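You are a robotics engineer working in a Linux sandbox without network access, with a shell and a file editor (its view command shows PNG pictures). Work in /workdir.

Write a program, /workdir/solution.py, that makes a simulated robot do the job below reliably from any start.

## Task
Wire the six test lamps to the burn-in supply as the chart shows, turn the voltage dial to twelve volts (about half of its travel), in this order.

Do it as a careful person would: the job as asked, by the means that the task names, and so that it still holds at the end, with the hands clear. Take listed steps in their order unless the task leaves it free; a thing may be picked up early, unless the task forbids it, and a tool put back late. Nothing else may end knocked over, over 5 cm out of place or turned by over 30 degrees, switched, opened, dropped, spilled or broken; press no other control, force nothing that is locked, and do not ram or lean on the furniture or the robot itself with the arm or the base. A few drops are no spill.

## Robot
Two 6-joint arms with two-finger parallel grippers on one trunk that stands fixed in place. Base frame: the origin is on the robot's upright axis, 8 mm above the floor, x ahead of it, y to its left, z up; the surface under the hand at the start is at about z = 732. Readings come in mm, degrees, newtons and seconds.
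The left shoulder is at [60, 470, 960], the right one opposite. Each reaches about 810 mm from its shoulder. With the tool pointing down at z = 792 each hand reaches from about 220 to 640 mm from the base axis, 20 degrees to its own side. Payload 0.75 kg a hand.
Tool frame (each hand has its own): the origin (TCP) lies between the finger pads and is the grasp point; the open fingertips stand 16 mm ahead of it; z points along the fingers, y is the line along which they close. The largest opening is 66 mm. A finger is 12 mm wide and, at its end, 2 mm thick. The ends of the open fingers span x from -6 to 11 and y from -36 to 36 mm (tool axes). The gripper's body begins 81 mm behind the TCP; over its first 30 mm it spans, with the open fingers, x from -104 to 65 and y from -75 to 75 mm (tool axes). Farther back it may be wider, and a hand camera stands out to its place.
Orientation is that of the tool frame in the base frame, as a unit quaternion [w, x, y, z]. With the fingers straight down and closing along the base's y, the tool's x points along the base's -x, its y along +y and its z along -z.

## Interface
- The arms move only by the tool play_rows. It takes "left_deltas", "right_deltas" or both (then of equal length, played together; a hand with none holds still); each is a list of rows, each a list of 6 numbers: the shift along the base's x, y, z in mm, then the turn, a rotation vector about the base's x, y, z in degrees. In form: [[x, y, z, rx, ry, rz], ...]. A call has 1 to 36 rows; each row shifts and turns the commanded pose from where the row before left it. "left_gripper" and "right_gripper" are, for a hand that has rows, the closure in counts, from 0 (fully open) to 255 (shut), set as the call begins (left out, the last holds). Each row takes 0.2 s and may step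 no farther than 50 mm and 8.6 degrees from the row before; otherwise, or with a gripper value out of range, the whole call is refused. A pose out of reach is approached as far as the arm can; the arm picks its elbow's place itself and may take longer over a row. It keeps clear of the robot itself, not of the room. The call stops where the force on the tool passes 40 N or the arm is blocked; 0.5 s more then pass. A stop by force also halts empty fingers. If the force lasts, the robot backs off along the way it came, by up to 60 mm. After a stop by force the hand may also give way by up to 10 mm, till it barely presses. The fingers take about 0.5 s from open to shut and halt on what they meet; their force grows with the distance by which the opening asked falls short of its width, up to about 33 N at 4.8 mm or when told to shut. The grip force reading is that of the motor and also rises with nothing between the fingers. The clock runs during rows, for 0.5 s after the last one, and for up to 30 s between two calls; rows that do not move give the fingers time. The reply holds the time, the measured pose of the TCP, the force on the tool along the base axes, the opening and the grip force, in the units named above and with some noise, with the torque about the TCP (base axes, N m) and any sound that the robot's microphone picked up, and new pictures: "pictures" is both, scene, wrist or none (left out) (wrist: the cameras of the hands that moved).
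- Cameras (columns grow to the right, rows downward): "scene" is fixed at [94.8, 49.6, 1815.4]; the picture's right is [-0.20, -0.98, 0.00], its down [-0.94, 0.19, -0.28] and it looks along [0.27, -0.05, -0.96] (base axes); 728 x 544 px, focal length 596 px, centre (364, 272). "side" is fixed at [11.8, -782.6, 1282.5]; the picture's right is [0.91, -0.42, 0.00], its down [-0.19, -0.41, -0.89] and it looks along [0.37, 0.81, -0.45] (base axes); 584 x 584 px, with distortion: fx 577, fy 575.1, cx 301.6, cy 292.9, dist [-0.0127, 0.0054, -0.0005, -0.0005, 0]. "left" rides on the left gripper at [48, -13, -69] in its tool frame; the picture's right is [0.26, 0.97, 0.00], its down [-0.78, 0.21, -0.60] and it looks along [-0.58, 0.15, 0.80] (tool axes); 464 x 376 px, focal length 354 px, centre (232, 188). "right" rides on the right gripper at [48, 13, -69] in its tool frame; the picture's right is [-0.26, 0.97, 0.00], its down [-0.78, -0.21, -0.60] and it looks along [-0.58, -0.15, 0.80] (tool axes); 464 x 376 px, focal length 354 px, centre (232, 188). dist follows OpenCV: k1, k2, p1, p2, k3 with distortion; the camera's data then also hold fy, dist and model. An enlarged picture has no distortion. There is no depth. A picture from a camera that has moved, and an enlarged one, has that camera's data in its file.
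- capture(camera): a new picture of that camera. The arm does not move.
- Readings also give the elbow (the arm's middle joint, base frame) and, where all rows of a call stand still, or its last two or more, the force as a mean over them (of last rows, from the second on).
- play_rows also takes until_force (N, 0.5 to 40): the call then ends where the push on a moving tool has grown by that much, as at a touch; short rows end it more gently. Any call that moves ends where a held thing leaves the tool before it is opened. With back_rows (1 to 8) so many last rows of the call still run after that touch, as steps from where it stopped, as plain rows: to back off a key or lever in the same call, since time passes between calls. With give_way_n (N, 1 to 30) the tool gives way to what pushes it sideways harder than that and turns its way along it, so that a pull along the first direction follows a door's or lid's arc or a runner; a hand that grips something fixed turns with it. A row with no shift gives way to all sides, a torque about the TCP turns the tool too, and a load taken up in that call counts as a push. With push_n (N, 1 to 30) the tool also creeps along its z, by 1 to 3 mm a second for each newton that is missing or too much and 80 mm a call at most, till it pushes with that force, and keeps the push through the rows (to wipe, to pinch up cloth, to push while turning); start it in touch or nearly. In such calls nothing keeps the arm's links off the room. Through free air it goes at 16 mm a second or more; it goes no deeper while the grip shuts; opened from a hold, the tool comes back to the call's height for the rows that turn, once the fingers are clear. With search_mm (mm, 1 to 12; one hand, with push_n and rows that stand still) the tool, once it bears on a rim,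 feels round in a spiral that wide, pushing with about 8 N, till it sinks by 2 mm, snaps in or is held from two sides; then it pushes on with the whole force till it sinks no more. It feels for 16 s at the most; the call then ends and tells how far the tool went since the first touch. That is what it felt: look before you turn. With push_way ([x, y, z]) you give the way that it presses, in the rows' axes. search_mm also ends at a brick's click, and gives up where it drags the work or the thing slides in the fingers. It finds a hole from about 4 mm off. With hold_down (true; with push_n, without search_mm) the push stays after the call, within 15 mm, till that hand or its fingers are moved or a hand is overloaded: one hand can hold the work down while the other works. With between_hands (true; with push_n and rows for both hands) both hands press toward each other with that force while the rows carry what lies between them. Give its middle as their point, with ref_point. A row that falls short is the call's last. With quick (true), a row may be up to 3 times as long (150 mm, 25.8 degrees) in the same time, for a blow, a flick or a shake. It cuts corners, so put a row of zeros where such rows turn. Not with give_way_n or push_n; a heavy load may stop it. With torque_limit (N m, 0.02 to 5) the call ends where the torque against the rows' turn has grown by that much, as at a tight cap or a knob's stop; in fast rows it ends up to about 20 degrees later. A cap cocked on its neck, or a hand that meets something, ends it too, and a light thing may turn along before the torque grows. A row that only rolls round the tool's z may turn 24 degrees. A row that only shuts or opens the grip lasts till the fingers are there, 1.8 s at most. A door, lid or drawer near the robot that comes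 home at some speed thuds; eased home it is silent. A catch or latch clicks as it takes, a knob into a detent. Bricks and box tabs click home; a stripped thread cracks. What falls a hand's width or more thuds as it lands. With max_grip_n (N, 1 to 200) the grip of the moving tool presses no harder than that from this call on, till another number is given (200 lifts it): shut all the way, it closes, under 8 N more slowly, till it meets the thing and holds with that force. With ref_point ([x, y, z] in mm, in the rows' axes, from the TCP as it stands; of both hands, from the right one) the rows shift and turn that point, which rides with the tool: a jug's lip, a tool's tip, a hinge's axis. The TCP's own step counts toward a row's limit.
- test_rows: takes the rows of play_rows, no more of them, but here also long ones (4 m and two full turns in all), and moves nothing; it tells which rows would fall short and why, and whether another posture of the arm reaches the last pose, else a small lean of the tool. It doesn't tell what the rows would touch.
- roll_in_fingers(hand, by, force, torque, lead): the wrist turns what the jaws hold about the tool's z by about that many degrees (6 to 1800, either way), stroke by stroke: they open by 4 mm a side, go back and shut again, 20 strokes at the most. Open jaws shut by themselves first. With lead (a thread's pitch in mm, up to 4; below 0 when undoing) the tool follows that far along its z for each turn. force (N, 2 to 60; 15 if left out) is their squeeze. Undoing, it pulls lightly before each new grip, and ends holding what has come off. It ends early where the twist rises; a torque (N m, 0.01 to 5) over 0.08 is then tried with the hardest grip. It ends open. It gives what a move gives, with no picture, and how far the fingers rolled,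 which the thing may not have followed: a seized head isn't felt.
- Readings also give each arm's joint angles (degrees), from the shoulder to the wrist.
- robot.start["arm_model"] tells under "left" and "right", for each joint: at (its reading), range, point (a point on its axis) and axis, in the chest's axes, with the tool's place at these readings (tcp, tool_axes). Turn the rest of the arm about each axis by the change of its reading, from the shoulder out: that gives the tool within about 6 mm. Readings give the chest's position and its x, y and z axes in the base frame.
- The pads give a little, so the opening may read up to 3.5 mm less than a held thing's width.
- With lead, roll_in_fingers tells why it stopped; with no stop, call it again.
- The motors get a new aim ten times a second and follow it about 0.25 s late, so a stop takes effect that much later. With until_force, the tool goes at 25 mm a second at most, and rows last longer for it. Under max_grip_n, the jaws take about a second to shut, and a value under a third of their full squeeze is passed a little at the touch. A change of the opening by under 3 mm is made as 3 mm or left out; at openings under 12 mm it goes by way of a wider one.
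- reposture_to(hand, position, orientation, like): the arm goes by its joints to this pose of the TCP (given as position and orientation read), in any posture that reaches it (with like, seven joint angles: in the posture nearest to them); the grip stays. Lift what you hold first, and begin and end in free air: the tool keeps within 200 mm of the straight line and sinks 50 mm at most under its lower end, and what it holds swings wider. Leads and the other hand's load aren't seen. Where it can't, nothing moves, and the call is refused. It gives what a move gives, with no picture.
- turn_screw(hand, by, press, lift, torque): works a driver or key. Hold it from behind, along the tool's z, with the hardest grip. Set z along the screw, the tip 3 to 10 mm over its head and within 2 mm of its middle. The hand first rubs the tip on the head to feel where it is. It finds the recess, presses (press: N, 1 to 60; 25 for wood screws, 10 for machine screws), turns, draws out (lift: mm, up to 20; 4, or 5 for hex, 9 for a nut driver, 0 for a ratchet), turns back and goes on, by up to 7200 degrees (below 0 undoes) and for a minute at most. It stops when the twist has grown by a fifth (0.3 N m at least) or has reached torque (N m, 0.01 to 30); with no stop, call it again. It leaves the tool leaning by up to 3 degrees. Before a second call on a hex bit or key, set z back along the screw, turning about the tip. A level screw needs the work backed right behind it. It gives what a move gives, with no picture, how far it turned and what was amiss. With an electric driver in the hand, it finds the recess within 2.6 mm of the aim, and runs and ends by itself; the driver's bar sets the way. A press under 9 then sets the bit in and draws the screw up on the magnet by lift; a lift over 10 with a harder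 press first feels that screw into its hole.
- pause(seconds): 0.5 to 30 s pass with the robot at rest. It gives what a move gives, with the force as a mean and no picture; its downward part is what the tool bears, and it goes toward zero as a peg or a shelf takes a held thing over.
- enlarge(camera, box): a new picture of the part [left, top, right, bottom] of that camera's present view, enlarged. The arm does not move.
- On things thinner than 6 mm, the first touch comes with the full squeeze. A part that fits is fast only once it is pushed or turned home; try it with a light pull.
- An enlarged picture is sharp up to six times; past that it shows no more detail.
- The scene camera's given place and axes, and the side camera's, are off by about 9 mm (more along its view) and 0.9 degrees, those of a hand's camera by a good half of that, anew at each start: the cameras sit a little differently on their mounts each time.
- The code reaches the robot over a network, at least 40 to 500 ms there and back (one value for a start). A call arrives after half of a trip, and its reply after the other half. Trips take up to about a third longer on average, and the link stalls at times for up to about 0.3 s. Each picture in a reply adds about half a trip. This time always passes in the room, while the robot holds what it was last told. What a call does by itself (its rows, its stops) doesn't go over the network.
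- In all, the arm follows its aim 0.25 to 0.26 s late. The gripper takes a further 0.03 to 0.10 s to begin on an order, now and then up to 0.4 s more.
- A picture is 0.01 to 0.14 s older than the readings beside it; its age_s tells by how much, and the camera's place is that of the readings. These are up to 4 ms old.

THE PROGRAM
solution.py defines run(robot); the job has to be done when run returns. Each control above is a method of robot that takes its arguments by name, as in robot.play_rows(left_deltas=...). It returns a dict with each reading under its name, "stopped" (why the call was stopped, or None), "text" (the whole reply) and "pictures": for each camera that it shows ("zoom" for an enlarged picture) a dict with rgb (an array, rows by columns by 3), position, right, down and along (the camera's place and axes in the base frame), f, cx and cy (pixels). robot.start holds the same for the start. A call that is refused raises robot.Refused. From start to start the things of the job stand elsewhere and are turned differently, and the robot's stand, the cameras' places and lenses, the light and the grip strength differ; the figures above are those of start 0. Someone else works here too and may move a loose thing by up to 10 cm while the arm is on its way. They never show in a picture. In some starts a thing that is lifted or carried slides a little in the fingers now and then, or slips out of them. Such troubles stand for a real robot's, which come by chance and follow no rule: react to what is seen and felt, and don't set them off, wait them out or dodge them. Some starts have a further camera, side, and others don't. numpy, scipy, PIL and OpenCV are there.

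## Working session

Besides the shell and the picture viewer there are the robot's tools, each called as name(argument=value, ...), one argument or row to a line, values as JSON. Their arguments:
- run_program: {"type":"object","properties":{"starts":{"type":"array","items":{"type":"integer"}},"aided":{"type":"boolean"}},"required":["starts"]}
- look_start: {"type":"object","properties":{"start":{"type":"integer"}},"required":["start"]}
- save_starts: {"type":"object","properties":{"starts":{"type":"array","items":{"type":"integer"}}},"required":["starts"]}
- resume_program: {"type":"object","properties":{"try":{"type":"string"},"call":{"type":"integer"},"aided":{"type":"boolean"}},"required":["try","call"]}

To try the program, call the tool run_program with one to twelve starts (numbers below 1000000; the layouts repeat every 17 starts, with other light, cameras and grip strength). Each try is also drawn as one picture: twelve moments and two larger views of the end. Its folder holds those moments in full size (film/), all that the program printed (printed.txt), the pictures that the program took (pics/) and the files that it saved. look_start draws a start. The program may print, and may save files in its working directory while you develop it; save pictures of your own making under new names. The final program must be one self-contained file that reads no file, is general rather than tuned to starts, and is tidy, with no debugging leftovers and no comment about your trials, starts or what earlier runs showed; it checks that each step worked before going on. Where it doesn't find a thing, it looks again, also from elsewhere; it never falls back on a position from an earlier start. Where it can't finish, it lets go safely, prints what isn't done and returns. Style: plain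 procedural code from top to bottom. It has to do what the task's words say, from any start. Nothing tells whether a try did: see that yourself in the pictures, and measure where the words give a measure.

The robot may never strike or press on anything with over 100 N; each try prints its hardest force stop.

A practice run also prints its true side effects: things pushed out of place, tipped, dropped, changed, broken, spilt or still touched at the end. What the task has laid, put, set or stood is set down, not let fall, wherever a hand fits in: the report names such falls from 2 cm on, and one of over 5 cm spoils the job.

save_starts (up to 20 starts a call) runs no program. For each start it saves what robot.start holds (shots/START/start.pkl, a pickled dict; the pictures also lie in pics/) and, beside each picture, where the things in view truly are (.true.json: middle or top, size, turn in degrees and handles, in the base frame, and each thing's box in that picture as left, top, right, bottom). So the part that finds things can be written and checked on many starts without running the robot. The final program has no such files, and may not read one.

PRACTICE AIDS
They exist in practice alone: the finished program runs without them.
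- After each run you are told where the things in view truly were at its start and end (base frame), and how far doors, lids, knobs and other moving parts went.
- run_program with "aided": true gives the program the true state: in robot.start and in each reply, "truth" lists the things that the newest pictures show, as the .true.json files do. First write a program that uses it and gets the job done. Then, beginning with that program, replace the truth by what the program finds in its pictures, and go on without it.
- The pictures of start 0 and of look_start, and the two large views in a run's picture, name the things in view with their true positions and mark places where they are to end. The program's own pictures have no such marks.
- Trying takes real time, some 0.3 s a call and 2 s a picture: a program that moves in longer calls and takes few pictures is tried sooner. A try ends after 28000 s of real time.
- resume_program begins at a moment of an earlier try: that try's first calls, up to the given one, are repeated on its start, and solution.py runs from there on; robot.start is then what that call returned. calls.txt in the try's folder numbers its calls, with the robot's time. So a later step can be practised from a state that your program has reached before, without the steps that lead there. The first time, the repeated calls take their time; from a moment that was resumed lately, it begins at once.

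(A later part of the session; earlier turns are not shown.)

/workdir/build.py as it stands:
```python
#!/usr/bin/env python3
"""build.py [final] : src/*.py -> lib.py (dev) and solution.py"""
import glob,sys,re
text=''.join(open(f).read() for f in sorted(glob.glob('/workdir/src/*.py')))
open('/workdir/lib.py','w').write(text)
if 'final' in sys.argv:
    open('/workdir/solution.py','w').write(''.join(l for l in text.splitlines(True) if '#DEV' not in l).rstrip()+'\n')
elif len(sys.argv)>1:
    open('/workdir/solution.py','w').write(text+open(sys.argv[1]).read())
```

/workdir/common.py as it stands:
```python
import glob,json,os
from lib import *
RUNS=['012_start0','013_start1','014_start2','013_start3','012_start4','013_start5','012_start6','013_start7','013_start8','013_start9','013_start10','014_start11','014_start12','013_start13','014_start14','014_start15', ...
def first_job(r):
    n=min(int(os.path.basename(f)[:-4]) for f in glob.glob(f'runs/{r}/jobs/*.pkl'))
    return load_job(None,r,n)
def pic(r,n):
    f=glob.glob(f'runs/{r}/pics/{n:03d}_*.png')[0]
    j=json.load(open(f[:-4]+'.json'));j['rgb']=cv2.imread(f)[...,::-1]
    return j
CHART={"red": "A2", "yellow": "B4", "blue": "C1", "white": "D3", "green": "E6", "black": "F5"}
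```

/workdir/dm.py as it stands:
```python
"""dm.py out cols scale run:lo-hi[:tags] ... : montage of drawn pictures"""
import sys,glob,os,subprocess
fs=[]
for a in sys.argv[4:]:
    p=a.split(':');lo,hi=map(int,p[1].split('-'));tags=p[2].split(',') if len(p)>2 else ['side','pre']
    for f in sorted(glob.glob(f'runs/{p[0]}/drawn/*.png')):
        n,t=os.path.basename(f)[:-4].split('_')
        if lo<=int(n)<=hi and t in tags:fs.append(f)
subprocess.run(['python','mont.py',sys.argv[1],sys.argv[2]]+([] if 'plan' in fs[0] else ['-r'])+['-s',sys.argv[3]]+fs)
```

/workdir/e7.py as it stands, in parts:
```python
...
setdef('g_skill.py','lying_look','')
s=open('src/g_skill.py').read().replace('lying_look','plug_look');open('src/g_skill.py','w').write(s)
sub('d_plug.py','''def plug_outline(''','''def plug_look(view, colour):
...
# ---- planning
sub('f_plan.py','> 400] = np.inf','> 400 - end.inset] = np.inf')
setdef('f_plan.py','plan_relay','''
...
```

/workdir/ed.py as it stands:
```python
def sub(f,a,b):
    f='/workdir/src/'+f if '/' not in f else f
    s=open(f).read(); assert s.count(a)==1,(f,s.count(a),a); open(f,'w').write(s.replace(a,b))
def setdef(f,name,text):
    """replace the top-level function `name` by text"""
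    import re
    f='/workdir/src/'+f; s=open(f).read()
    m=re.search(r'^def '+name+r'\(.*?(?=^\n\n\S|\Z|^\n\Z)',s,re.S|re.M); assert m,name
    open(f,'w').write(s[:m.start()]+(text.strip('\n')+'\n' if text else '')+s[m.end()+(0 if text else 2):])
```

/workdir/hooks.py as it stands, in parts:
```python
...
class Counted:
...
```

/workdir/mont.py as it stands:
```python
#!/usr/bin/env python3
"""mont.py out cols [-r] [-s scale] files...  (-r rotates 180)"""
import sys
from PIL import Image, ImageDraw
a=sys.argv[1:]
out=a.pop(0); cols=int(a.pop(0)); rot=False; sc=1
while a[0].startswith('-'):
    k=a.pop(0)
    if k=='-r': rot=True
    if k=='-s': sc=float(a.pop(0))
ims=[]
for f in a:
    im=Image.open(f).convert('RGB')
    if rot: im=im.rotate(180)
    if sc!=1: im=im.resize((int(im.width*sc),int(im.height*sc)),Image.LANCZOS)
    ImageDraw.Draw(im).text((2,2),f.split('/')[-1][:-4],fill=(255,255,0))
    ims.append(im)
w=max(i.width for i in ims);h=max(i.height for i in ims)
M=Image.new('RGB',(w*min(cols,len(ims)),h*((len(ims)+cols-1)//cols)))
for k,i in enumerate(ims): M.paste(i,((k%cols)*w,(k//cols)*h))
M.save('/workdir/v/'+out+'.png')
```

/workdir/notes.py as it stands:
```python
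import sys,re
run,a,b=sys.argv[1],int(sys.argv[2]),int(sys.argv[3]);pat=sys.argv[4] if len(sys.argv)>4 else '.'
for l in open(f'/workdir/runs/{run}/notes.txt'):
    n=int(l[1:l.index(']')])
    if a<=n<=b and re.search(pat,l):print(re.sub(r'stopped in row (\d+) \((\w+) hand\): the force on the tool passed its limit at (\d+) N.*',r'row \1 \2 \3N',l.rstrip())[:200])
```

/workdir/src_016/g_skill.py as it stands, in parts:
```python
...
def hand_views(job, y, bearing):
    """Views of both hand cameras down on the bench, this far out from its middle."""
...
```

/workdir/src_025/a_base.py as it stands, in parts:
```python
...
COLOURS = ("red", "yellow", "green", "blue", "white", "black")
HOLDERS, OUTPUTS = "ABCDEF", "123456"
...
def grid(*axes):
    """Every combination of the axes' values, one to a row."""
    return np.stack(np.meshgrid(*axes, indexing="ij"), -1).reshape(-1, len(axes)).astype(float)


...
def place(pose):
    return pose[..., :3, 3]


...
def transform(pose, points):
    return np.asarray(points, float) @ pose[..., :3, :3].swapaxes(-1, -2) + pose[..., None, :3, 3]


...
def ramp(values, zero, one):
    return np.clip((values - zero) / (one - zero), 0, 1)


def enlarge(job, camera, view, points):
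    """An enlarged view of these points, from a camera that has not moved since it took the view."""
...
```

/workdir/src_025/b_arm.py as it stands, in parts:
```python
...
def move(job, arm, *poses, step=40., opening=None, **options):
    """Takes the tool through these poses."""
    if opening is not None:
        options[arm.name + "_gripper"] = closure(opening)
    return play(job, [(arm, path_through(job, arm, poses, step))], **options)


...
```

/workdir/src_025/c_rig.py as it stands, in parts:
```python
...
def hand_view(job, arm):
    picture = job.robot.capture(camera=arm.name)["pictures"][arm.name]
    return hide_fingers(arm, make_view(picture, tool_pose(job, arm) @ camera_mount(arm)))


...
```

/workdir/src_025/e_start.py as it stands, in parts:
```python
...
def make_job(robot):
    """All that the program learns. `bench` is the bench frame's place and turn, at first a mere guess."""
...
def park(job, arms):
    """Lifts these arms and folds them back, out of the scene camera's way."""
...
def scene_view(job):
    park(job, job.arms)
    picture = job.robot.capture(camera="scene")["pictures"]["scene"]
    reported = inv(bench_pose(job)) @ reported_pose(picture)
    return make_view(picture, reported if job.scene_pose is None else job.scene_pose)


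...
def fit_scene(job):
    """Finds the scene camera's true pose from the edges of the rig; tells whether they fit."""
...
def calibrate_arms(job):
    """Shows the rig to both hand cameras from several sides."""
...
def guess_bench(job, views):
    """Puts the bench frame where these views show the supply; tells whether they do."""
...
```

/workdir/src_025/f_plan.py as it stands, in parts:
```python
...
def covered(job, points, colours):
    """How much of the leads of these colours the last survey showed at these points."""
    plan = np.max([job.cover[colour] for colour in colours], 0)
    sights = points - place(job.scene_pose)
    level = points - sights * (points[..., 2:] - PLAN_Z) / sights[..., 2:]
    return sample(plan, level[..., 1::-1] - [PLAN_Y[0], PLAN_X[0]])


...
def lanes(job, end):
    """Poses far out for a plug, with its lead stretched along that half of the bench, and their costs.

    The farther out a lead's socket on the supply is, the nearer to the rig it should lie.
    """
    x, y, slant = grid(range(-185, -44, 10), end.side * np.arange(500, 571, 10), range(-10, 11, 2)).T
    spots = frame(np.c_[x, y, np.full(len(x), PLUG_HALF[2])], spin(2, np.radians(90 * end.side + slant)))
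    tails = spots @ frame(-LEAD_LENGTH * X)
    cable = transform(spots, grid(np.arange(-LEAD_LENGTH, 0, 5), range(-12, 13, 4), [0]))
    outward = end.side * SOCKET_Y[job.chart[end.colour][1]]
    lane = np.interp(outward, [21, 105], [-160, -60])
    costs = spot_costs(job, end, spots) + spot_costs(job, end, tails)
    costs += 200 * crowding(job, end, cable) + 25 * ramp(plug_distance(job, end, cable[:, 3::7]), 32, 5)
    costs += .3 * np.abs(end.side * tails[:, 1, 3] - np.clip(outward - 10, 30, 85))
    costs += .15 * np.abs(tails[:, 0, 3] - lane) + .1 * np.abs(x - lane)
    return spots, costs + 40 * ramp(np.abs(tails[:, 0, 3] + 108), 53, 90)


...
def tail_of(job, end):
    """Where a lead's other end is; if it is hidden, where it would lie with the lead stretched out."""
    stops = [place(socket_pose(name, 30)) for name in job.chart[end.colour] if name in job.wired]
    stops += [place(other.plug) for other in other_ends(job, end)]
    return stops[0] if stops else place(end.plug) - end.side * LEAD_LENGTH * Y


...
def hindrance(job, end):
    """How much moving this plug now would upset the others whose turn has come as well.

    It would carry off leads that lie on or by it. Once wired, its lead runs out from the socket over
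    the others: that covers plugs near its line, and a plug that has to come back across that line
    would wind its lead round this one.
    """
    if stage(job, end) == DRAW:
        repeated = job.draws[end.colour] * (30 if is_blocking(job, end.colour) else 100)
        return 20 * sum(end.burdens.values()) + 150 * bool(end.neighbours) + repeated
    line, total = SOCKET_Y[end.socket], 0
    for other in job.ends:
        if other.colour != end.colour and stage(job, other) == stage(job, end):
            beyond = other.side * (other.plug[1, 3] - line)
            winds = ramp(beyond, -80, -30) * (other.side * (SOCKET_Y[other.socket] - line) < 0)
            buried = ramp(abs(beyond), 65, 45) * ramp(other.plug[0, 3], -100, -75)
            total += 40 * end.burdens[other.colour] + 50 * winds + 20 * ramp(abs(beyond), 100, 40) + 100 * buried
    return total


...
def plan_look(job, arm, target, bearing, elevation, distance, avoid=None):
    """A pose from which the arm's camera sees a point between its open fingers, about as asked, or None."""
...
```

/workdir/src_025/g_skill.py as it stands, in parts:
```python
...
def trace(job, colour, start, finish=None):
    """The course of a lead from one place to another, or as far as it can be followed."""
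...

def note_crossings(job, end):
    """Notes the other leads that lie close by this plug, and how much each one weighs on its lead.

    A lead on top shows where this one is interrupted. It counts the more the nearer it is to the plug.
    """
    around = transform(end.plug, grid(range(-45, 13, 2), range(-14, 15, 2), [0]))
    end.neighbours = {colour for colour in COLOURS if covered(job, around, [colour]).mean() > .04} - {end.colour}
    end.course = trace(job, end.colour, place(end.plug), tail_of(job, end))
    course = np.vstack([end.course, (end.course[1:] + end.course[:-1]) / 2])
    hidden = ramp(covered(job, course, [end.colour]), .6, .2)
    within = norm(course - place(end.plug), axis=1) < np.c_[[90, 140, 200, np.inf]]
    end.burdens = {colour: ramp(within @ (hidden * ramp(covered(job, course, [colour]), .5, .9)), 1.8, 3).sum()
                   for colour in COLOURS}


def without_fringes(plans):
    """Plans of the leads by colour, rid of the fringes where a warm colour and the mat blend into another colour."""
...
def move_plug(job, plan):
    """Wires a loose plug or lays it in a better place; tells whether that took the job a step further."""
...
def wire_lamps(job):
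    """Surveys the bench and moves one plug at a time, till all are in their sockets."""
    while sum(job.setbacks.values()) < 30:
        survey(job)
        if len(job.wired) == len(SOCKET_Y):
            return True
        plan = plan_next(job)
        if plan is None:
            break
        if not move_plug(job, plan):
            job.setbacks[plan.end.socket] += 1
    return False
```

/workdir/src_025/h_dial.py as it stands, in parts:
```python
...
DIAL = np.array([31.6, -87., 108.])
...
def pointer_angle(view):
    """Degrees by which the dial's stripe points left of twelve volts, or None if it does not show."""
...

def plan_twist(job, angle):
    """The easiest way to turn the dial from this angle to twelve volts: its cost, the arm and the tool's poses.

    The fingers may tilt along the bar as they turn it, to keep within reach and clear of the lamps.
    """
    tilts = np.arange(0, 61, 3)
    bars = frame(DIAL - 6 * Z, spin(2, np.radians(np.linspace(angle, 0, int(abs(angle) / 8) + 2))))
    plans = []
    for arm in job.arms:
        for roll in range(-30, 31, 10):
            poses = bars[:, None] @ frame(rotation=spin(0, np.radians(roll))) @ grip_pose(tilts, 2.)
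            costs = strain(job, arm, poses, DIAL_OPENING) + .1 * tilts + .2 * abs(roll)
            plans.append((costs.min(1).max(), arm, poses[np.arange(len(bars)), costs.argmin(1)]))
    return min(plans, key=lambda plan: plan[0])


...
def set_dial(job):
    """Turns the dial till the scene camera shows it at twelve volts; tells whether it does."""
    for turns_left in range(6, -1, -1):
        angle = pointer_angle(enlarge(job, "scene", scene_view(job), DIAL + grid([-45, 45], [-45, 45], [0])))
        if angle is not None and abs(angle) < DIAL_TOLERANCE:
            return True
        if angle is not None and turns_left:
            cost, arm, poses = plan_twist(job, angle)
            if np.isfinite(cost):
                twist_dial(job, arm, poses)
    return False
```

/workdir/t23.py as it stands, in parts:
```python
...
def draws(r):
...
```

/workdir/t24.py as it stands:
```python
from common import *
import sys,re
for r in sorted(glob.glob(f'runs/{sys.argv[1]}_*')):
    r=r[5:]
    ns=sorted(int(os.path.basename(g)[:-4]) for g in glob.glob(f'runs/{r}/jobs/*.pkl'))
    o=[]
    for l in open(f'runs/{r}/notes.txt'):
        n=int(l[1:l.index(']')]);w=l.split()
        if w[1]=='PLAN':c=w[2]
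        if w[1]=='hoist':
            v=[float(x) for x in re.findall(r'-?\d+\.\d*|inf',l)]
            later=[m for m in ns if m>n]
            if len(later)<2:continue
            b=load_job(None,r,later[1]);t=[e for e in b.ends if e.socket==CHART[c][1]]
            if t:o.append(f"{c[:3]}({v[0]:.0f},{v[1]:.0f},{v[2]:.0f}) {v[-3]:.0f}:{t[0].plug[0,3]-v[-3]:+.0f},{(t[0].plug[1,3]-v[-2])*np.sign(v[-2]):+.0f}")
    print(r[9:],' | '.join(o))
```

```bash
cd /workdir && python notes.py 025_start99 30 165 'ranks|PLAN' | cut -c1-200; python dm.py a 3 0.5 025_start99:30-185:plan; python notes.py 025_start90 30 190 'ranks|PLAN' | cut -c1-200
```

```text
[33] ranks redA*A:11/0 yellowB*B:47/0 greenE*E:28/0
[33] PLAN red A left [-112.5 302.2 6.5 90.9] tilt 20.00 [-3.7 0. -3.6] roll 0 [-125. 550. 6.5 92. ] draw
[55] ranks yellowB*B:47/0 greenE*E:30/0
[55] PLAN green E right [ -26.8 -251.3 6.5 -83.6] tilt 20.00 [-4. 0. -2.8] roll 21 [ -55. -570. 6.5 -90. ] draw
[81] ranks yellowB*B:39/0
[81] PLAN yellow B left [-190.5 120.7 6.5 96.4] tilt 20.00 [-3.7 0. -3.6] roll 0 [-75. 520. 6.5 92. ] draw rev
[107] ranks whiteD*D:19/0 blackF*F:5/0
[107] PLAN black F right [-144.2 -265. 6.5 -92.5] tilt 20.00 [-3.7 0. -3.6] roll 0 [-135. -550. 6.5 -92. ] draw
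[133] ranks whiteD*D:8/0
[133] PLAN white D right [-205.6 -342.2 6.5 -95.1] tilt 15.00 [-3.9 0. -4. ] roll 0 [-175. -520. 6.5 -92. ] draw
[160] ranks blueC*C:42/80 yellowB*B:8/100 greenE*E:22/100
[160] PLAN blue C left [-33.8 175.5 6.5 95.5] tilt 15.00 [-3.9 0. -4. ] roll -21 [-165. 570. 6.5 92. ] draw rev
[33] ranks yellowB*B:24/0 whiteD*D:30/0
[33] PLAN yellow B left [-199.5 214.6 6.5 88.5] tilt 20.00 [-3.7 0. -3.6] roll 14 [-95. 520. 6.5 90. ] draw
[56] ranks whiteD*D:30/0
[56] PLAN white D right [-156.8 -335.3 6.5 -90.3] tilt 20.00 [-3.7 0. -3.6] roll -14 [-115. -520. 6.5 -84. ] draw
[84] ranks redA*A:32/20 blueC*C:51/20 blackF*F:23/20
[84] PLAN black F right [-112.5 -256.2 6.5 -87.4] tilt 15.00 [-3.9 0. -4. ] roll 0 [ -65. -550. 6.5 -88. ] draw
[110] ranks redA*A:10/0
[110] PLAN red A left [-114.3 206.1 6.5 47.8] tilt 20.00 [-3.7 0. -3.6] roll 0 [-135. 550. 6.5 90. ] draw
[136] ranks blueC*C:60/20 blackF*F:9/30
[136] PLAN black F right [ -66.1 -556.4 6.5 -72.7] tilt 20.00 [-3.7 0. -3.6] roll 0 [ -65. -550. 6.5 -86. ] draw
[164] ranks blueC*C:60/20
[164] PLAN blue C left [-33.8 235.6 6.5 89.7] tilt 25.00 [-3.5 0. -3.1] roll -21 [-185. 570. 6.5 92. ] draw rev
```

View /workdir/v/a.png

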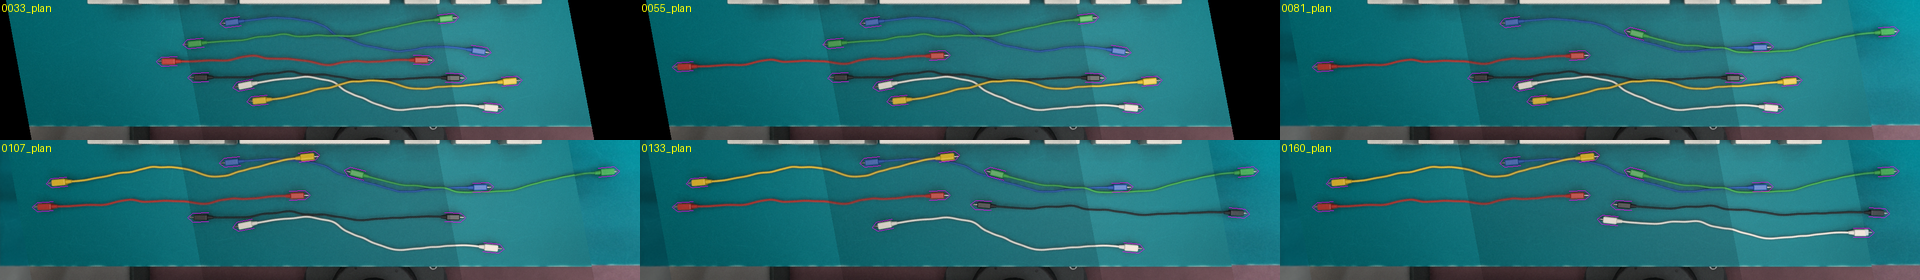

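```bash
cd /workdir && cat > e.py <<'EOF'
from ed import *
sub('src/h_dial.py','''def plan_twist(job, angle):''','''def read_dial(job):
    """The dial's angle as the scene camera sees it, or else a hand's camera; None if none of them does."""
    angle = pointer_angle(enlarge(job, "scene", scene_view(job), DIAL + grid([-45, 45], [-45, 45], [0])))
    for arm in job.arms:
        lookout = plan_look(job, arm, DIAL, 0, 65, 180) if angle is None else None
        if lookout is not None and not move(job, arm, lookout, opening=66):
            angle = pointer_angle(hand_view(job, arm))
            park(job, [arm])
    return angle


def plan_twist(job, angle):''')
sub('src/h_dial.py','''    """Turns the dial till the scene camera shows it at twelve volts; tells whether it does."""
    for turns_left in range(6, -1, -1):
        angle = pointer_angle(enlarge(job, "scene", scene_view(job), DIAL + grid([-45, 45], [-45, 45], [0])))
''','''    """Turns the dial till it is seen to stand at twelve volts; tells whether it does."""
    for turns_left in range(6, -1, -1):
        angle = read_dial(job)
''')
sub('src/g_skill.py','''        if plan is None:
            break
        if not move_plug(job, plan):
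''','''        if plan is None:
            job.setbacks["no plan"] += 4
        elif not move_plug(job, plan):
''')
EOF
python e.py; cat ed.py | head -20; cat x5.py; cat t15.py
cat > x7.py <<'EOF'


def run(robot):
    robot = Counted(robot)
    job = make_job(robot)
    scene_view(job)
    ok = guess_bench(job, hand_views(job, -200, 170, 390, -30, -10))
    print(ok, job.bench.round(2), end=' ')
    ok = ok and calibrate_arms(job) and fit_scene(job)
    print(ok, job.bench.round(2), end=' ')
    if ok:
        print(read_dial(job), end=' ')
        for arm in job.arms:
            lookout = plan_look(job, arm, DIAL, 0, 65, 180)
            if lookout is not None and not move(job, arm, lookout, opening=66):
                print(pointer_angle(hand_view(job, arm)), end=' ')
                park(job, [arm])
            else:
                print('nolook', end=' ')
EOF
python build.py x7.py
```

```text
def sub(f,a,b):
    f='/workdir/src/'+f if '/' not in f else f
    s=open(f).read(); assert s.count(a)==1,(f,s.count(a),a); open(f,'w').write(s.replace(a,b))
def setdef(f,name,text):
    """replace the top-level function `name` by text"""
    import re
    f='/workdir/src/'+f; s=open(f).read()
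    m=re.search(r'^def '+name+r'\(.*?(?=^\n\n\S|\Z|^\n\Z)',s,re.S|re.M); assert m,name
    open(f,'w').write(s[:m.start()]+(text.strip('\n')+'\n' if text else '')+s[m.end()+(0 if text else 2):])


def run(robot):
    robot = Counted(robot)
    PEEK.extend(['side', 'scene'])
    job = make_job(robot)
    locate_rig(job)
    job.chart = {"red": "A2", "yellow": "B4", "blue": "C1", "white": "D3", "green": "E6", "black": "F5"}
    for _ in range(16):
        survey(job)
        if not any(stage(job, end) == DRAW for end in job.ends):
            break
        plan = plan_next(job)
        if not move_plug(job, plan):
            job.setbacks[plan.end.socket] += 1
from common import *
import sys,time,lib
def states(r,only=None):
    for f in sorted(glob.glob(f'runs/{r}/kept/*tiles*')):
        n=int(os.path.basename(f)[:4])
        if only and n not in only:continue
        m=max(x for x in (int(os.path.basename(g)[:-4]) for g in glob.glob(f'runs/{r}/jobs/*.pkl')) if x<=n)
        job=load_job(None,r,m)
        if not hasattr(job,'chart'):job.phantoms={c:[] for c in CHART};job.chart=CHART;job.misses=Counter()
        yield n,job,kept(f)['views']
def resurvey(job,views):
    for v in views[:3]:v.clear[:]=1
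    m=read_bench(job,views,check_sockets(job,views[:3]));guess_hidden(job,m)
    for e in job.ends:note_crossings(job,e)
def show(p):
    print(None) if p is None else note('PLAN %.0f'%p.cost,p.end.colour,p.end.socket,p.end.inset,p.arm.name,pp(p.end.plug)[:4],'tilt',tilt_of(p.grip),place(p.grip),'roll',p.roll,None if p.spot is None else pp(p.spot)[:4])
if __name__=='__main__':
  for a in sys.argv[1:]:
    r,*ns=a.split(':')
    for n,job,views in states(r,[int(x) for x in ns]):
        print('==',r,n);t=time.time();resurvey(job,views);t1=time.time();p=plan_next(job);show(p);print('%.1f %.1f'%(t1-t,time.time()-t1))
        if p and os.environ.get('M'):job.misses[p.end.colour]=2;t=time.time();show(plan_next(job));print('%.1f'%(time.time()-t))
```

run_program(
  starts=[3,12,14,11],
)

```text
start 3: the program ran to its end; ended at 64 s after 37 calls; force stops 0; side effects: none; picture: runs/026_start3/film.png
truly, at the start (base frame, mm): red lead middle [459.0, 146.0, 750.0]; red plug middle [520.0, 381.0, 753.0], turned -178.0 degrees; red plug middle [414.0, -87.0, 755.0], turned 11.0 degrees; yellow lead middle [311.0, 6.0, 749.0]; yellow plug middle [336.0, 257.0, 753.0], turned -69.0 degrees; yellow plug middle [285.0, -244.0, 753.0], turned -62.0 degrees; blue lead middle [492.0, 38.0, 749.0]; blue plug middle [521.0, 289.0, 753.0], turned -114.0 degrees; blue plug middle [464.0, -212.0, 753.0], turned -84.0 degrees; white lead middle [401.0, -140.0, 750.0]; white plug middle [372.0, 110.0, 753.0], turned -86.0 degrees; white plug middle [429.0, -390.0, 753.0], turned -20.0 degrees; green lead middle [440.0, 47.0, 750.0]; green plug middle [462.0, 297.0, 753.0], turned -28.0 degrees; green plug middle [415.0, -203.0, 753.0], turned -90.0 degrees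; black lead middle [385.0, 28.0, 749.0]
truly, at the end (base frame, mm): red lead middle [459.0, 146.0, 750.0]; red plug middle [520.0, 381.0, 753.0], turned -178.0 degrees; red plug middle [414.0, -87.0, 755.0], turned 11.0 degrees; yellow lead middle [311.0, 6.0, 749.0]; yellow plug middle [336.0, 257.0, 753.0], turned -69.0 degrees; yellow plug middle [285.0, -244.0, 753.0], turned -62.0 degrees; blue lead middle [492.0, 38.0, 749.0]; blue plug middle [521.0, 289.0, 753.0], turned -114.0 degrees; blue plug middle [464.0, -212.0, 753.0], turned -84.0 degrees; white lead middle [401.0, -140.0, 750.0]; white plug middle [372.0, 110.0, 753.0], turned -86.0 degrees; white plug middle [429.0, -390.0, 753.0], turned -20.0 degrees; green lead middle [440.0, 47.0, 750.0]; green plug middle [462.0, 297.0, 753.0], turned -28.0 degrees; green plug middle [415.0, -203.0, 753.0], turned -90.0 degrees; black lead middle [385.0, 28.0, 749.0]
True [528.3  -0.8 738.   -0.1] True [509.6  17.4 756.1  -0.1] 60.0 61.0 None

start 12: the program ran to its end; ended at 52 s after 37 calls; force stops 0; side effects: none; picture: runs/026_start12/film.png
truly, at the start (base frame, mm): red lead middle [424.0, 152.0, 749.0]; red plug middle [364.0, 395.0, 752.0], turned -174.0 degrees; red plug middle [494.0, -87.0, 754.0], turned 20.0 degrees; yellow lead middle [311.0, -5.0, 749.0]; yellow plug middle [301.0, 247.0, 752.0], turned -61.0 degrees; yellow plug middle [321.0, -256.0, 752.0], turned -54.0 degrees; blue lead middle [472.0, -59.0, 749.0]; blue plug middle [446.0, 188.0, 752.0], turned 119.0 degrees; blue plug middle [472.0, -308.0, 752.0], turned 165.0 degrees; white lead middle [398.0, -79.0, 750.0]; white plug middle [393.0, 160.0, 752.0], turned -130.0 degrees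; white plug middle [380.0, -323.0, 752.0], turned -114.0 degrees; green lead middle [476.0, 10.0, 750.0]; green plug middle [475.0, 261.0, 752.0], turned 39.0 degrees; green plug middle [481.0, -240.0, 752.0], turned -89.0 degrees; black lead middle [380.0, 40.0, 749.0]
truly, at the end (base frame, mm): red lead middle [424.0, 152.0, 749.0]; red plug middle [364.0, 395.0, 752.0], turned -174.0 degrees; red plug middle [494.0, -87.0, 754.0], turned 20.0 degrees; yellow lead middle [311.0, -5.0, 749.0]; yellow plug middle [301.0, 247.0, 752.0], turned -61.0 degrees; yellow plug middle [321.0, -256.0, 752.0], turned -54.0 degrees; blue lead middle [472.0, -59.0, 749.0]; blue plug middle [446.0, 188.0, 752.0], turned 119.0 degrees; blue plug middle [472.0, -308.0, 752.0], turned 165.0 degrees; white lead middle [398.0, -79.0, 750.0]; white plug middle [393.0, 160.0, 752.0], turned -130.0 degrees; white plug middle [380.0, -323.0, 752.0], turned -114.0 degrees; green lead middle [476.0, 10.0, 750.0]; green plug middle [475.0, 261.0, 752.0], turned 39.0 degrees; green plug middle [481.0, -240.0, 752.0], turned -89.0 degrees; black lead middle [380.0, 40.0, 749.0]
True [506.  24. 738.   0.] True [518.6  24.5 749.6   0.1] 60.0 58.5 59.5

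start 14: the program ran to its end; ended at 56 s after 37 calls; force stops 0; side effects: none; picture: runs/026_start14/film.png
truly, at the start (base frame, mm): red lead middle [359.0, 158.0, 743.0]; red plug middle [341.0, 409.0, 747.0], turned -101.0 degrees; red plug middle [377.0, -93.0, 747.0], turned -44.0 degrees; yellow lead middle [318.0, -23.0, 744.0]; yellow plug middle [275.0, 223.0, 747.0], turned 19.0 degrees; yellow plug middle [346.0, -272.0, 747.0], turned -128.0 degrees; blue lead middle [416.0, 42.0, 743.0]; blue plug middle [428.0, 288.0, 747.0], turned -114.0 degrees; blue plug middle [402.0, -206.0, 747.0], turned -64.0 degrees; white lead middle [299.0, 9.0, 743.0]; white plug middle [304.0, 253.0, 747.0], turned -118.0 degrees; white plug middle [291.0, -239.0, 747.0], turned -49.0 degrees; green lead middle [416.0, 110.0, 744.0]; green plug middle [380.0, 359.0, 747.0], turned -170.0 degrees; green plug middle [462.0, -137.0, 747.0], turned 46.0 degrees; black lead middle [330.0, 92.0, 743.0]
truly, at the end (base frame, mm): red lead middle [359.0, 158.0, 743.0]; red plug middle [341.0, 409.0, 747.0], turned -101.0 degrees; red plug middle [377.0, -93.0, 747.0], turned -44.0 degrees; yellow lead middle [318.0, -23.0, 744.0]; yellow plug middle [275.0, 223.0, 747.0], turned 19.0 degrees; yellow plug middle [346.0, -272.0, 747.0], turned -128.0 degrees; blue lead middle [416.0, 42.0, 743.0]; blue plug middle [428.0, 288.0, 747.0], turned -114.0 degrees; blue plug middle [402.0, -206.0, 747.0], turned -64.0 degrees; white lead middle [299.0, 9.0, 743.0]; white plug middle [304.0, 253.0, 747.0], turned -118.0 degrees; white plug middle [291.0, -239.0, 747.0], turned -49.0 degrees; green lead middle [416.0, 110.0, 744.0]; green plug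 middle [380.0, 359.0, 747.0], turned -170.0 degrees; green plug middle [462.0, -137.0, 747.0], turned 46.0 degrees; black lead middle [330.0, 92.0, 743.0]
True [490.1 147.4 738.    0.1] True [483.5 115.4 743.9   0.1] 60.0 59.5 59.5

start 11: the program ran to its end; ended at 66 s after 37 calls; force stops 0; side effects: none; picture: runs/026_start11/film.png
truly, at the start (base frame, mm): red lead middle [339.0, 63.0, 734.0]; red plug middle [357.0, 314.0, 737.0], turned 91.0 degrees; red plug middle [354.0, -185.0, 737.0], turned -75.0 degrees; yellow lead middle [305.0, -116.0, 733.0]; yellow plug middle [292.0, 136.0, 737.0], turned -56.0 degrees; yellow plug middle [322.0, -367.0, 737.0], turned 0.0 degrees; blue lead middle [451.0, -39.0, 733.0]; blue plug middle [474.0, 211.0, 737.0], turned -79.0 degrees; blue plug middle [427.0, -290.0, 737.0], turned -81.0 degrees; white lead middle [284.0, -52.0, 734.0]; white plug middle [330.0, 192.0, 737.0], turned 85.0 degrees; white plug middle [261.0, -297.0, 737.0], turned -92.0 degrees; green lead middle [413.0, 13.0, 733.0]; green plug middle [440.0, 264.0, 737.0], turned -90.0 degrees; green plug middle [385.0, -237.0, 737.0], turned -57.0 degrees; black lead middle [344.0, -9.0, 734.0]
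truly, at the end (base frame, mm): red lead middle [339.0, 63.0, 734.0]; red plug middle [357.0, 314.0, 737.0], turned 91.0 degrees; red plug middle [354.0, -185.0, 737.0], turned -75.0 degrees; yellow lead middle [305.0, -116.0, 733.0]; yellow plug middle [292.0, 136.0, 737.0], turned -56.0 degrees; yellow plug middle [322.0, -367.0, 737.0], turned 0.0 degrees; blue lead middle [451.0, -39.0, 733.0]; blue plug middle [474.0, 211.0, 737.0], turned -79.0 degrees; blue plug middle [427.0, -290.0, 737.0], turned -81.0 degrees; white lead middle [284.0, -52.0, 734.0]; white plug middle [330.0, 192.0, 737.0], turned 85.0 degrees; white plug middle [261.0, -297.0, 737.0], turned -92.0 degrees; green lead middle [413.0, 13.0, 733.0]; green plug middle [440.0, 264.0, 737.0], turned -90.0 degrees; green plug middle [385.0, -237.0, 737.0], turned -57.0 degrees; black lead middle [344.0, -9.0, 734.0]
True [482.4  10.5 738.   -0.1] True [482.7  -5.8 733.3  -0.1] 60.0 59.0 60.0
```

```bash
cd /workdir && python build.py empty.py; for r in 021 022 023 024 025; do python t23.py $r | grep -E ":[A-F1-6][0-9]+@|free|burd" | cut -c1-220; done; cat t23.py
```

```text
51 L0 red blu whi gre(bla1.0) yel(whi1.2) whi bla(whi1.0):376@171 bla gre(whi1.0) gre(whi1.0) whi(bla1.0):526@274
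52 L1 whi yel bla(gre1.0) red(gre1.0):E33@98 blu
53 L2 whi red blu gre(red1.0) yel:336@126 bla(whi2.3) bla yel whi red(blu1.0):162@236 blu:244@262 bla blu red(blu1.0)
55 L4 yel bla blu(gre1.0):E31@70 blu whi(yel1.0gre1.0) gre red(yel2.0) gre yel red gre whi(gre2.0):657@264
56 L5 whi yel blu(gre1.0):E26@69 gre(blu1.0) bla(red1.0yel1.0):A260@112 yel:335@133 red
59 L8 whi bla(red1.0):A179@55 yel yel blu:242@123 red(bla1.0) gre(red1.0) bla red blu red
61 L10 yel whi bla(whi1.0) red(gre1.0):E28@92 blu gre(red1.0)
66 L15 red gre yel whi blu whi blu whi blu bla(red1.0whi3.0):3220@247 red
67 L16 whi red blu gre yel(whi2.0) red gre:F27@175 red gre
022 free 73 >25 5 >80 0
022 burdened 29 >25 11 >80 3
69 L1 whi yel red(gre1.0):E31@78 bla blu gre blu
72 L4 yel bla(whi1.0) blu(gre1.0):E48@76 whi(gre1.0) red(gre1.0) gre(blu1.0)
73 L5 whi yel bla(red1.0):A156@76 yel blu(red1.0gre1.0):237@122 blu red(yel4.0) gre
76 L8 whi yel blu bla(red1.0):239@118 red(bla1.0):555@148 bla gre(blu1.0)
82 L14 red gre blu yel bla whi gre gre yel(whi1.0bla2.0) red(yel1.0):453@240 red bla(gre4.0):E374@287 bla(gre1.0):E45@311
024 free 63 >25 0 >80 0
024 burdened 25 >25 9 >80 2
86 L1 whi yel red(gre1.0):E29@79 bla blu gre(blu1.0)
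90 L5 yel whi bla(red1.0):A142@77 red bla blu(gre1.0):E32@157 gre
99 L14 red gre yel bla whi blu(yel3.0gre1.0):4130@153 blu
025 free 66 >25 0 >80 0
025 burdened 14 >25 4 >80 2
"""per draw: how far other plugs were moved"""
from common import *
import sys,re
def draws(r):
    ns=sorted(int(os.path.basename(g)[:-4]) for g in glob.glob(f'runs/{r}/jobs/*.pkl'))
    L=open(f'runs/{r}/notes.txt').read().splitlines()
    plans=[(int(l[1:l.index(']')]),l) for l in L if ' PLAN ' in l]
    out=[]
    for i in range(len(ns)-2):
        pl=[l for n,l in plans if ns[i]<=n<ns[i+1]]
        if not pl or 'draw' not in pl[0]:continue
        a,b=load_job(None,r,ns[i+1]),load_job(None,r,ns[i+2])
        c,s=pl[0].split()[2:4]
        A={e.socket:e for e in a.ends};B={e.socket:e for e in b.ends}
        mv={k:norm(place(A[k].plug)-place(B[k].plug)) if k in B else 999 for k in A if A[k].colour!=c}
        if not mv:continue
        k=max(mv,key=mv.get)
        out.append((ns[i],c,{x[:3]:round(float(v),1) for x,v in A[s].burdens.items() if v>.1},k,mv[k],min(e.plug[0,3] for e in b.ends)))
    return out
for a in sys.argv[1:]:
    tot=[]
    for r in sorted(glob.glob(f'runs/{a}_*'),key=lambda s:int(s.split('start')[1])):
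        r=r[5:];d=draws(r);tot+=d
        print(r[9:],'L%d'%(int(r[9:])%17),' '.join(f"{c[:3]}{''.join(k[:3]+str(v) for k,v in b.items()).join('()') if b else ''}{f':{k}{m:.0f}@{n}' if m>25 else ''}" for n,c,b,k,m,x in d))
    for nm,sel in(('free',[t for t in tot if not t[2]]),('burdened',[t for t in tot if t[2]])):
        print(a,nm,len(sel),'>25',sum(t[4]>25 for t in sel),'>80',sum(t[4]>80 for t in sel))Traceback (most recent call last):
  File "/workdir/t23.py", line 23, in <module>
    r=r[5:];d=draws(r);tot+=d
              ~~~~~^^^
  File "/workdir/t23.py", line 6, in draws
    L=open(f'runs/{r}/notes.txt').read().splitlines()
      ~~~~^^^^^^^^^^^^^^^^^^^^^^^
FileNotFoundError: [Errno 2] No such file or directory: 'runs/021_start61/notes.txt'
Traceback (most recent call last):
  File "/workdir/t23.py", line 23, in <module>
    r=r[5:];d=draws(r);tot+=d
              ~~~~~^^^
  File "/workdir/t23.py", line 6, in draws
    L=open(f'runs/{r}/notes.txt').read().splitlines()
      ~~~~^^^^^^^^^^^^^^^^^^^^^^^
FileNotFoundError: [Errno 2] No such file or directory: 'runs/023_start66/notes.txt'
```

```bash
cd /workdir && python dm.py a 3 0.5 025_start90:80-190:plan 025_start99:160-190:plan; python t24.py 025 | tail -8
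```

```text
80 whi(90,100,0) -160:+2,-8 | red(90,-100,0) -115:+14,-10 | bla(90,120,0) -89:+0,-9 | yel(90,-100,0) -158:+13,-9 | gre(90,100,0) -137:+2,-10 | blu(90,-100,0) -55:+3,-9
85 red(90,-120,0) -88:+7,-12 | whi(90,100,0) -168:-25,-11 | blu(90,-100,0) -48:-1,-11 | yel(90,-120,0) -158:-5,-7 | bla(90,80,0) -150:+9,-9 | gre(90,80,0) -55:+3,-9
86 whi(90,120,0) -155:+1,-9 | yel(90,-100,0) -158:+16,-9 | red(90,-80,0) -95:-7,-8 | bla(90,100,0) -112:-1,-10 | blu(90,-80,0) -62:+25,-11 | gre(90,100,0) -62:+5,-11
87 whi(90,100,0) -165:+3,-7 | red(90,-100,0) -110:-3,-9 | bla(90,80,0) -115:-16,-12 | yel(90,-120,0) -158:+5,-8 | blu(90,-100,0) -56:+1,-7 | gre(90,100,0) -65:-2,-9
88 whi(70,120,0) -162:-22,-5 | bla(90,100,0) -140:+1,-11 | yel(90,-100,0) -148:-16,-8 | gre(90,100,0) -62:-32,-9 | red(90,-100,0) -115:-0,-7 | blu(90,-100,0) -55:+4,-6
89 yel(90,-100,0) -110:-27,-7 | bla(90,100,0) -162:+30,-9 | blu(90,-80,0) -55:+4,-9 | whi(90,120,0) -168:+41,-11 | gre(90,100,0) -55:+1,-10 | yel(90,-100,0) -125:+14,-8 | red(90,-100,0) -148:+5,-7 | whi(90,100,0) -168:-4,-10
90 yel(90,-80,0) -95:+3,-6 | whi(90,120,0) -167:+9,-7 | bla(90,120,0) -82:-28,+15 | red(90,-80,0) -135:+3,-10 | bla(90,100,0) -100:-5,-8 | blu(70,-80,0) -168:-16,-10 | gre(90,120,30) -55:+9,-5
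99 red(90,-80,0) -108:+7,-9 | gre(90,120,0) -55:-2,-1 | yel(90,-80,0) -58:+35,+2 | bla(90,120,0) -118:-3,-9 | whi(90,120,30) -158:+7,-6 | blu(90,-80,0) -148:+16,-10 | blu(90,-60,0) -62:+7,-10
```

View /workdir/v/a.png

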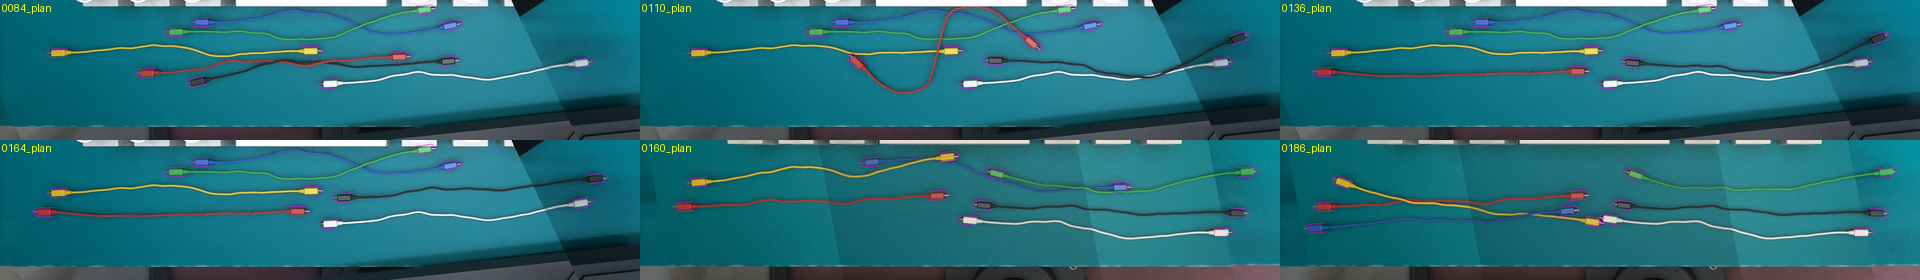

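```bash
cd /workdir && cat > e.py <<'EOF'
from ed import *
setdef('g_skill.py','note_crossings','''
def note_crossings(job, end):
    """Notes how much each other lead weighs on this plug's lead, and which ones lie close by the plug.

    A lead on top shows where this one is interrupted. It counts the more the nearer it is to the plug.
    """
    end.course = trace(job, end.colour, place(end.plug), tail_of(job, end))
    course = np.vstack([end.course, (end.course[1:] + end.course[:-1]) / 2])
    hidden = ramp(covered(job, course, [end.colour]), .6, .2)
    within = norm(course - place(end.plug), axis=1) < np.c_[[90, 140, 200, np.inf]]
    end.burdens = {colour: ramp(within @ (hidden * ramp(covered(job, course, [colour]), .5, .9)), 1.8, 3).sum()
                   for colour in COLOURS if colour != end.colour}
    around = transform(end.plug, grid(range(-45, 13, 2), range(-14, 15, 2), [0]))
    end.neighbours = {colour for colour, burden in end.burdens.items()
                      if covered(job, around, [colour]).mean() > .04 or burden > 2.5 and end.socket in HOLDERS}
''')
sub('f_plan.py','''    costs += .3 * np.abs(end.side * tails[:, 1, 3]''','''    for other in job.ends:
        if other.colour != end.colour and other.socket in HOLDERS and not job.draws[other.colour]:
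            costs += 15 * ramp(norm(cable[:, 3::14, None] - other.course[:60:6], axis=-1).min((1, 2)), 45, 10)
    costs += .3 * np.abs(end.side * tails[:, 1, 3]''')
sub('f_plan.py','''    The farther out a lead's socket on the supply is, the nearer to the rig it should lie.
''','''    The farther out a lead's socket on the supply is, the nearer to the rig it should lie. It should
    keep off the other leads, above all near a plug by which one of them has yet to be lifted.
''')
EOF
python e.py; python build.py empty.py; python t15.py 025_start99:55:81:160 025_start90:33:56:84 025_start89 2>&1 | cut -c1-200 | head -70
```

```text
== 025_start99 55
ranks yellowB*B:47/0 greenE*E:30/0
PLAN 15 green E 0 right [ -26.8 -251.3 6.5 -83.6] tilt 20.00 [-4. 0. -2.8] roll 21 [ -55. -570. 6.5 -90. ]
2.3 1.7
== 025_start99 81
ranks yellowB*B:44/0 blueC*C:16/20 whiteD*D:28/20
PLAN 22 yellow B 0 left [-190.5 120.7 6.5 96.4] tilt 20.00 [-3.7 0. -3.6] roll 0 [-85. 530. 6.5 92. ]
2.8 2.6
== 025_start99 160
ranks yellowB*B:8/30
PLAN 34 yellow B 0 left [-74.2 521.8 6.5 95.2] tilt 25.00 [-3.5 0. -3.1] roll 0 [-175. 540. 6.5 92. ]
2.5 0.8
== 025_start90 33
ranks yellowB*B:28/0 whiteD*D:37/0
PLAN 14 yellow B 0 left [-199.5 214.6 6.5 88.5] tilt 20.00 [-3.7 0. -3.6] roll 14 [-95. 520. 6.5 90. ]
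2.9 1.8
== 025_start90 56
ranks whiteD*D:37/0
PLAN 18 white D 0 right [-156.8 -335.3 6.5 -90.3] tilt 20.00 [-3.7 0. -3.6] roll -14 [-115. -520. 6.5 -84. ]
2.6 0.9
== 025_start90 84
ranks redA*A:32/20 blueC*C:64/20 blackF*F:23/20
PLAN 31 black F 0 right [-112.5 -256.2 6.5 -87.4] tilt 15.00 [-3.9 0. -4. ] roll 0 [ -65. -550. 6.5 -88. ]
3.1 2.7
== 025_start89 33
ranks yellowB*B:23/0 blackF*F:23/0
PLAN 12 yellow B 0 left [-218. 103.4 6.5 93.7] tilt 15.00 [-3.9 0. -4. ] roll 14 [-145. 520. 6.5 94. ]
2.4 1.9
== 025_start89 56
ranks blackF*F:23/0
PLAN 11 black F 0 right [-151.3 -272.3 6.5 -86.9] tilt 20.00 [-3.7 0. -3.6] roll 0 [-145. -560. 6.5 -88. ]
2.4 0.9
== 025_start89 82
ranks blueC*C:16/20
PLAN 28 blue C 0 left [-37.4 201.9 6.5 84.6] tilt 20.00 [-3.7 0. -3.6] roll -21 [-55. 570. 6.5 90. ]
2.8 0.8
== 025_start89 109
ranks redA*A:50/40 whiteD*D:33/40
PLAN 57 white D 0 right [ -58.5 -363.3 6.5 -75.7] tilt 25.00 [-3.5 0. -3.1] roll 7 [-185. -530. 6.5 -92. ]
2.7 1.7
== 025_start89 137
weak black 0.61 [-129.9 -57.8 6.5 84.9]
ranks greenE*E:5/0
PLAN 2 green E 0 right [ -82.5 -143.9 6.5 -71.4] tilt 20.00 [-3.7 0. -3.6] roll 0 [ -55. -570. 6.5 -90. ]
2.7 0.9
== 025_start89 164
weak black 0.61 [-130.1 -56.7 6.5 87.2]
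ranks yellowB*B:14/30
PLAN 37 yellow B 0 left [-147.9 519.2 6.5 93. ] tilt 20.00 [-3.7 0. -3.6] roll 0 [-155. 530. 6.5 96. ]
2.8 0.9
== 025_start89 191
weak black 0.59 [-129.6 -56.8 6.5 88.6]
ranks redA*A:27/20
PLAN 34 red A 0 left [-172.7 297.2 6.5 93.9] tilt 25.00 [-3.5 0. -3.1] roll 0 [-165. 550. 6.5 92. ]
2.7 0.8
== 025_start89 228
weak black 0.72 [-127. -74.3 6.5 -86.4]
ranks whiteD*D:14/100
PLAN 107 white D 0 right [-187.1 -528.3 6.5 -98. ] tilt 20.00 [-3.7 0. -3.6] roll 0 [-185. -520. 6.5 -92. ]
4.2 0.8
== 025_start89 255
ranks blue1:10/422 green6:8/423
PLAN 427 blue 1 0 left [-51.1 66.1 6.5 -89.8] tilt 10.00 [-7.2 0. -4.4] roll 7 None
2.8 0.2
== 025_start89 294
ranks green6:8/423
PLAN 427 green 6 0 right [-53.9 -65. 6.5 86.6] tilt 15.00 [-3.9 0. -4. ] roll -14 None
2.8 0.1
== 025_start89 333
ranks black5:1/421
```

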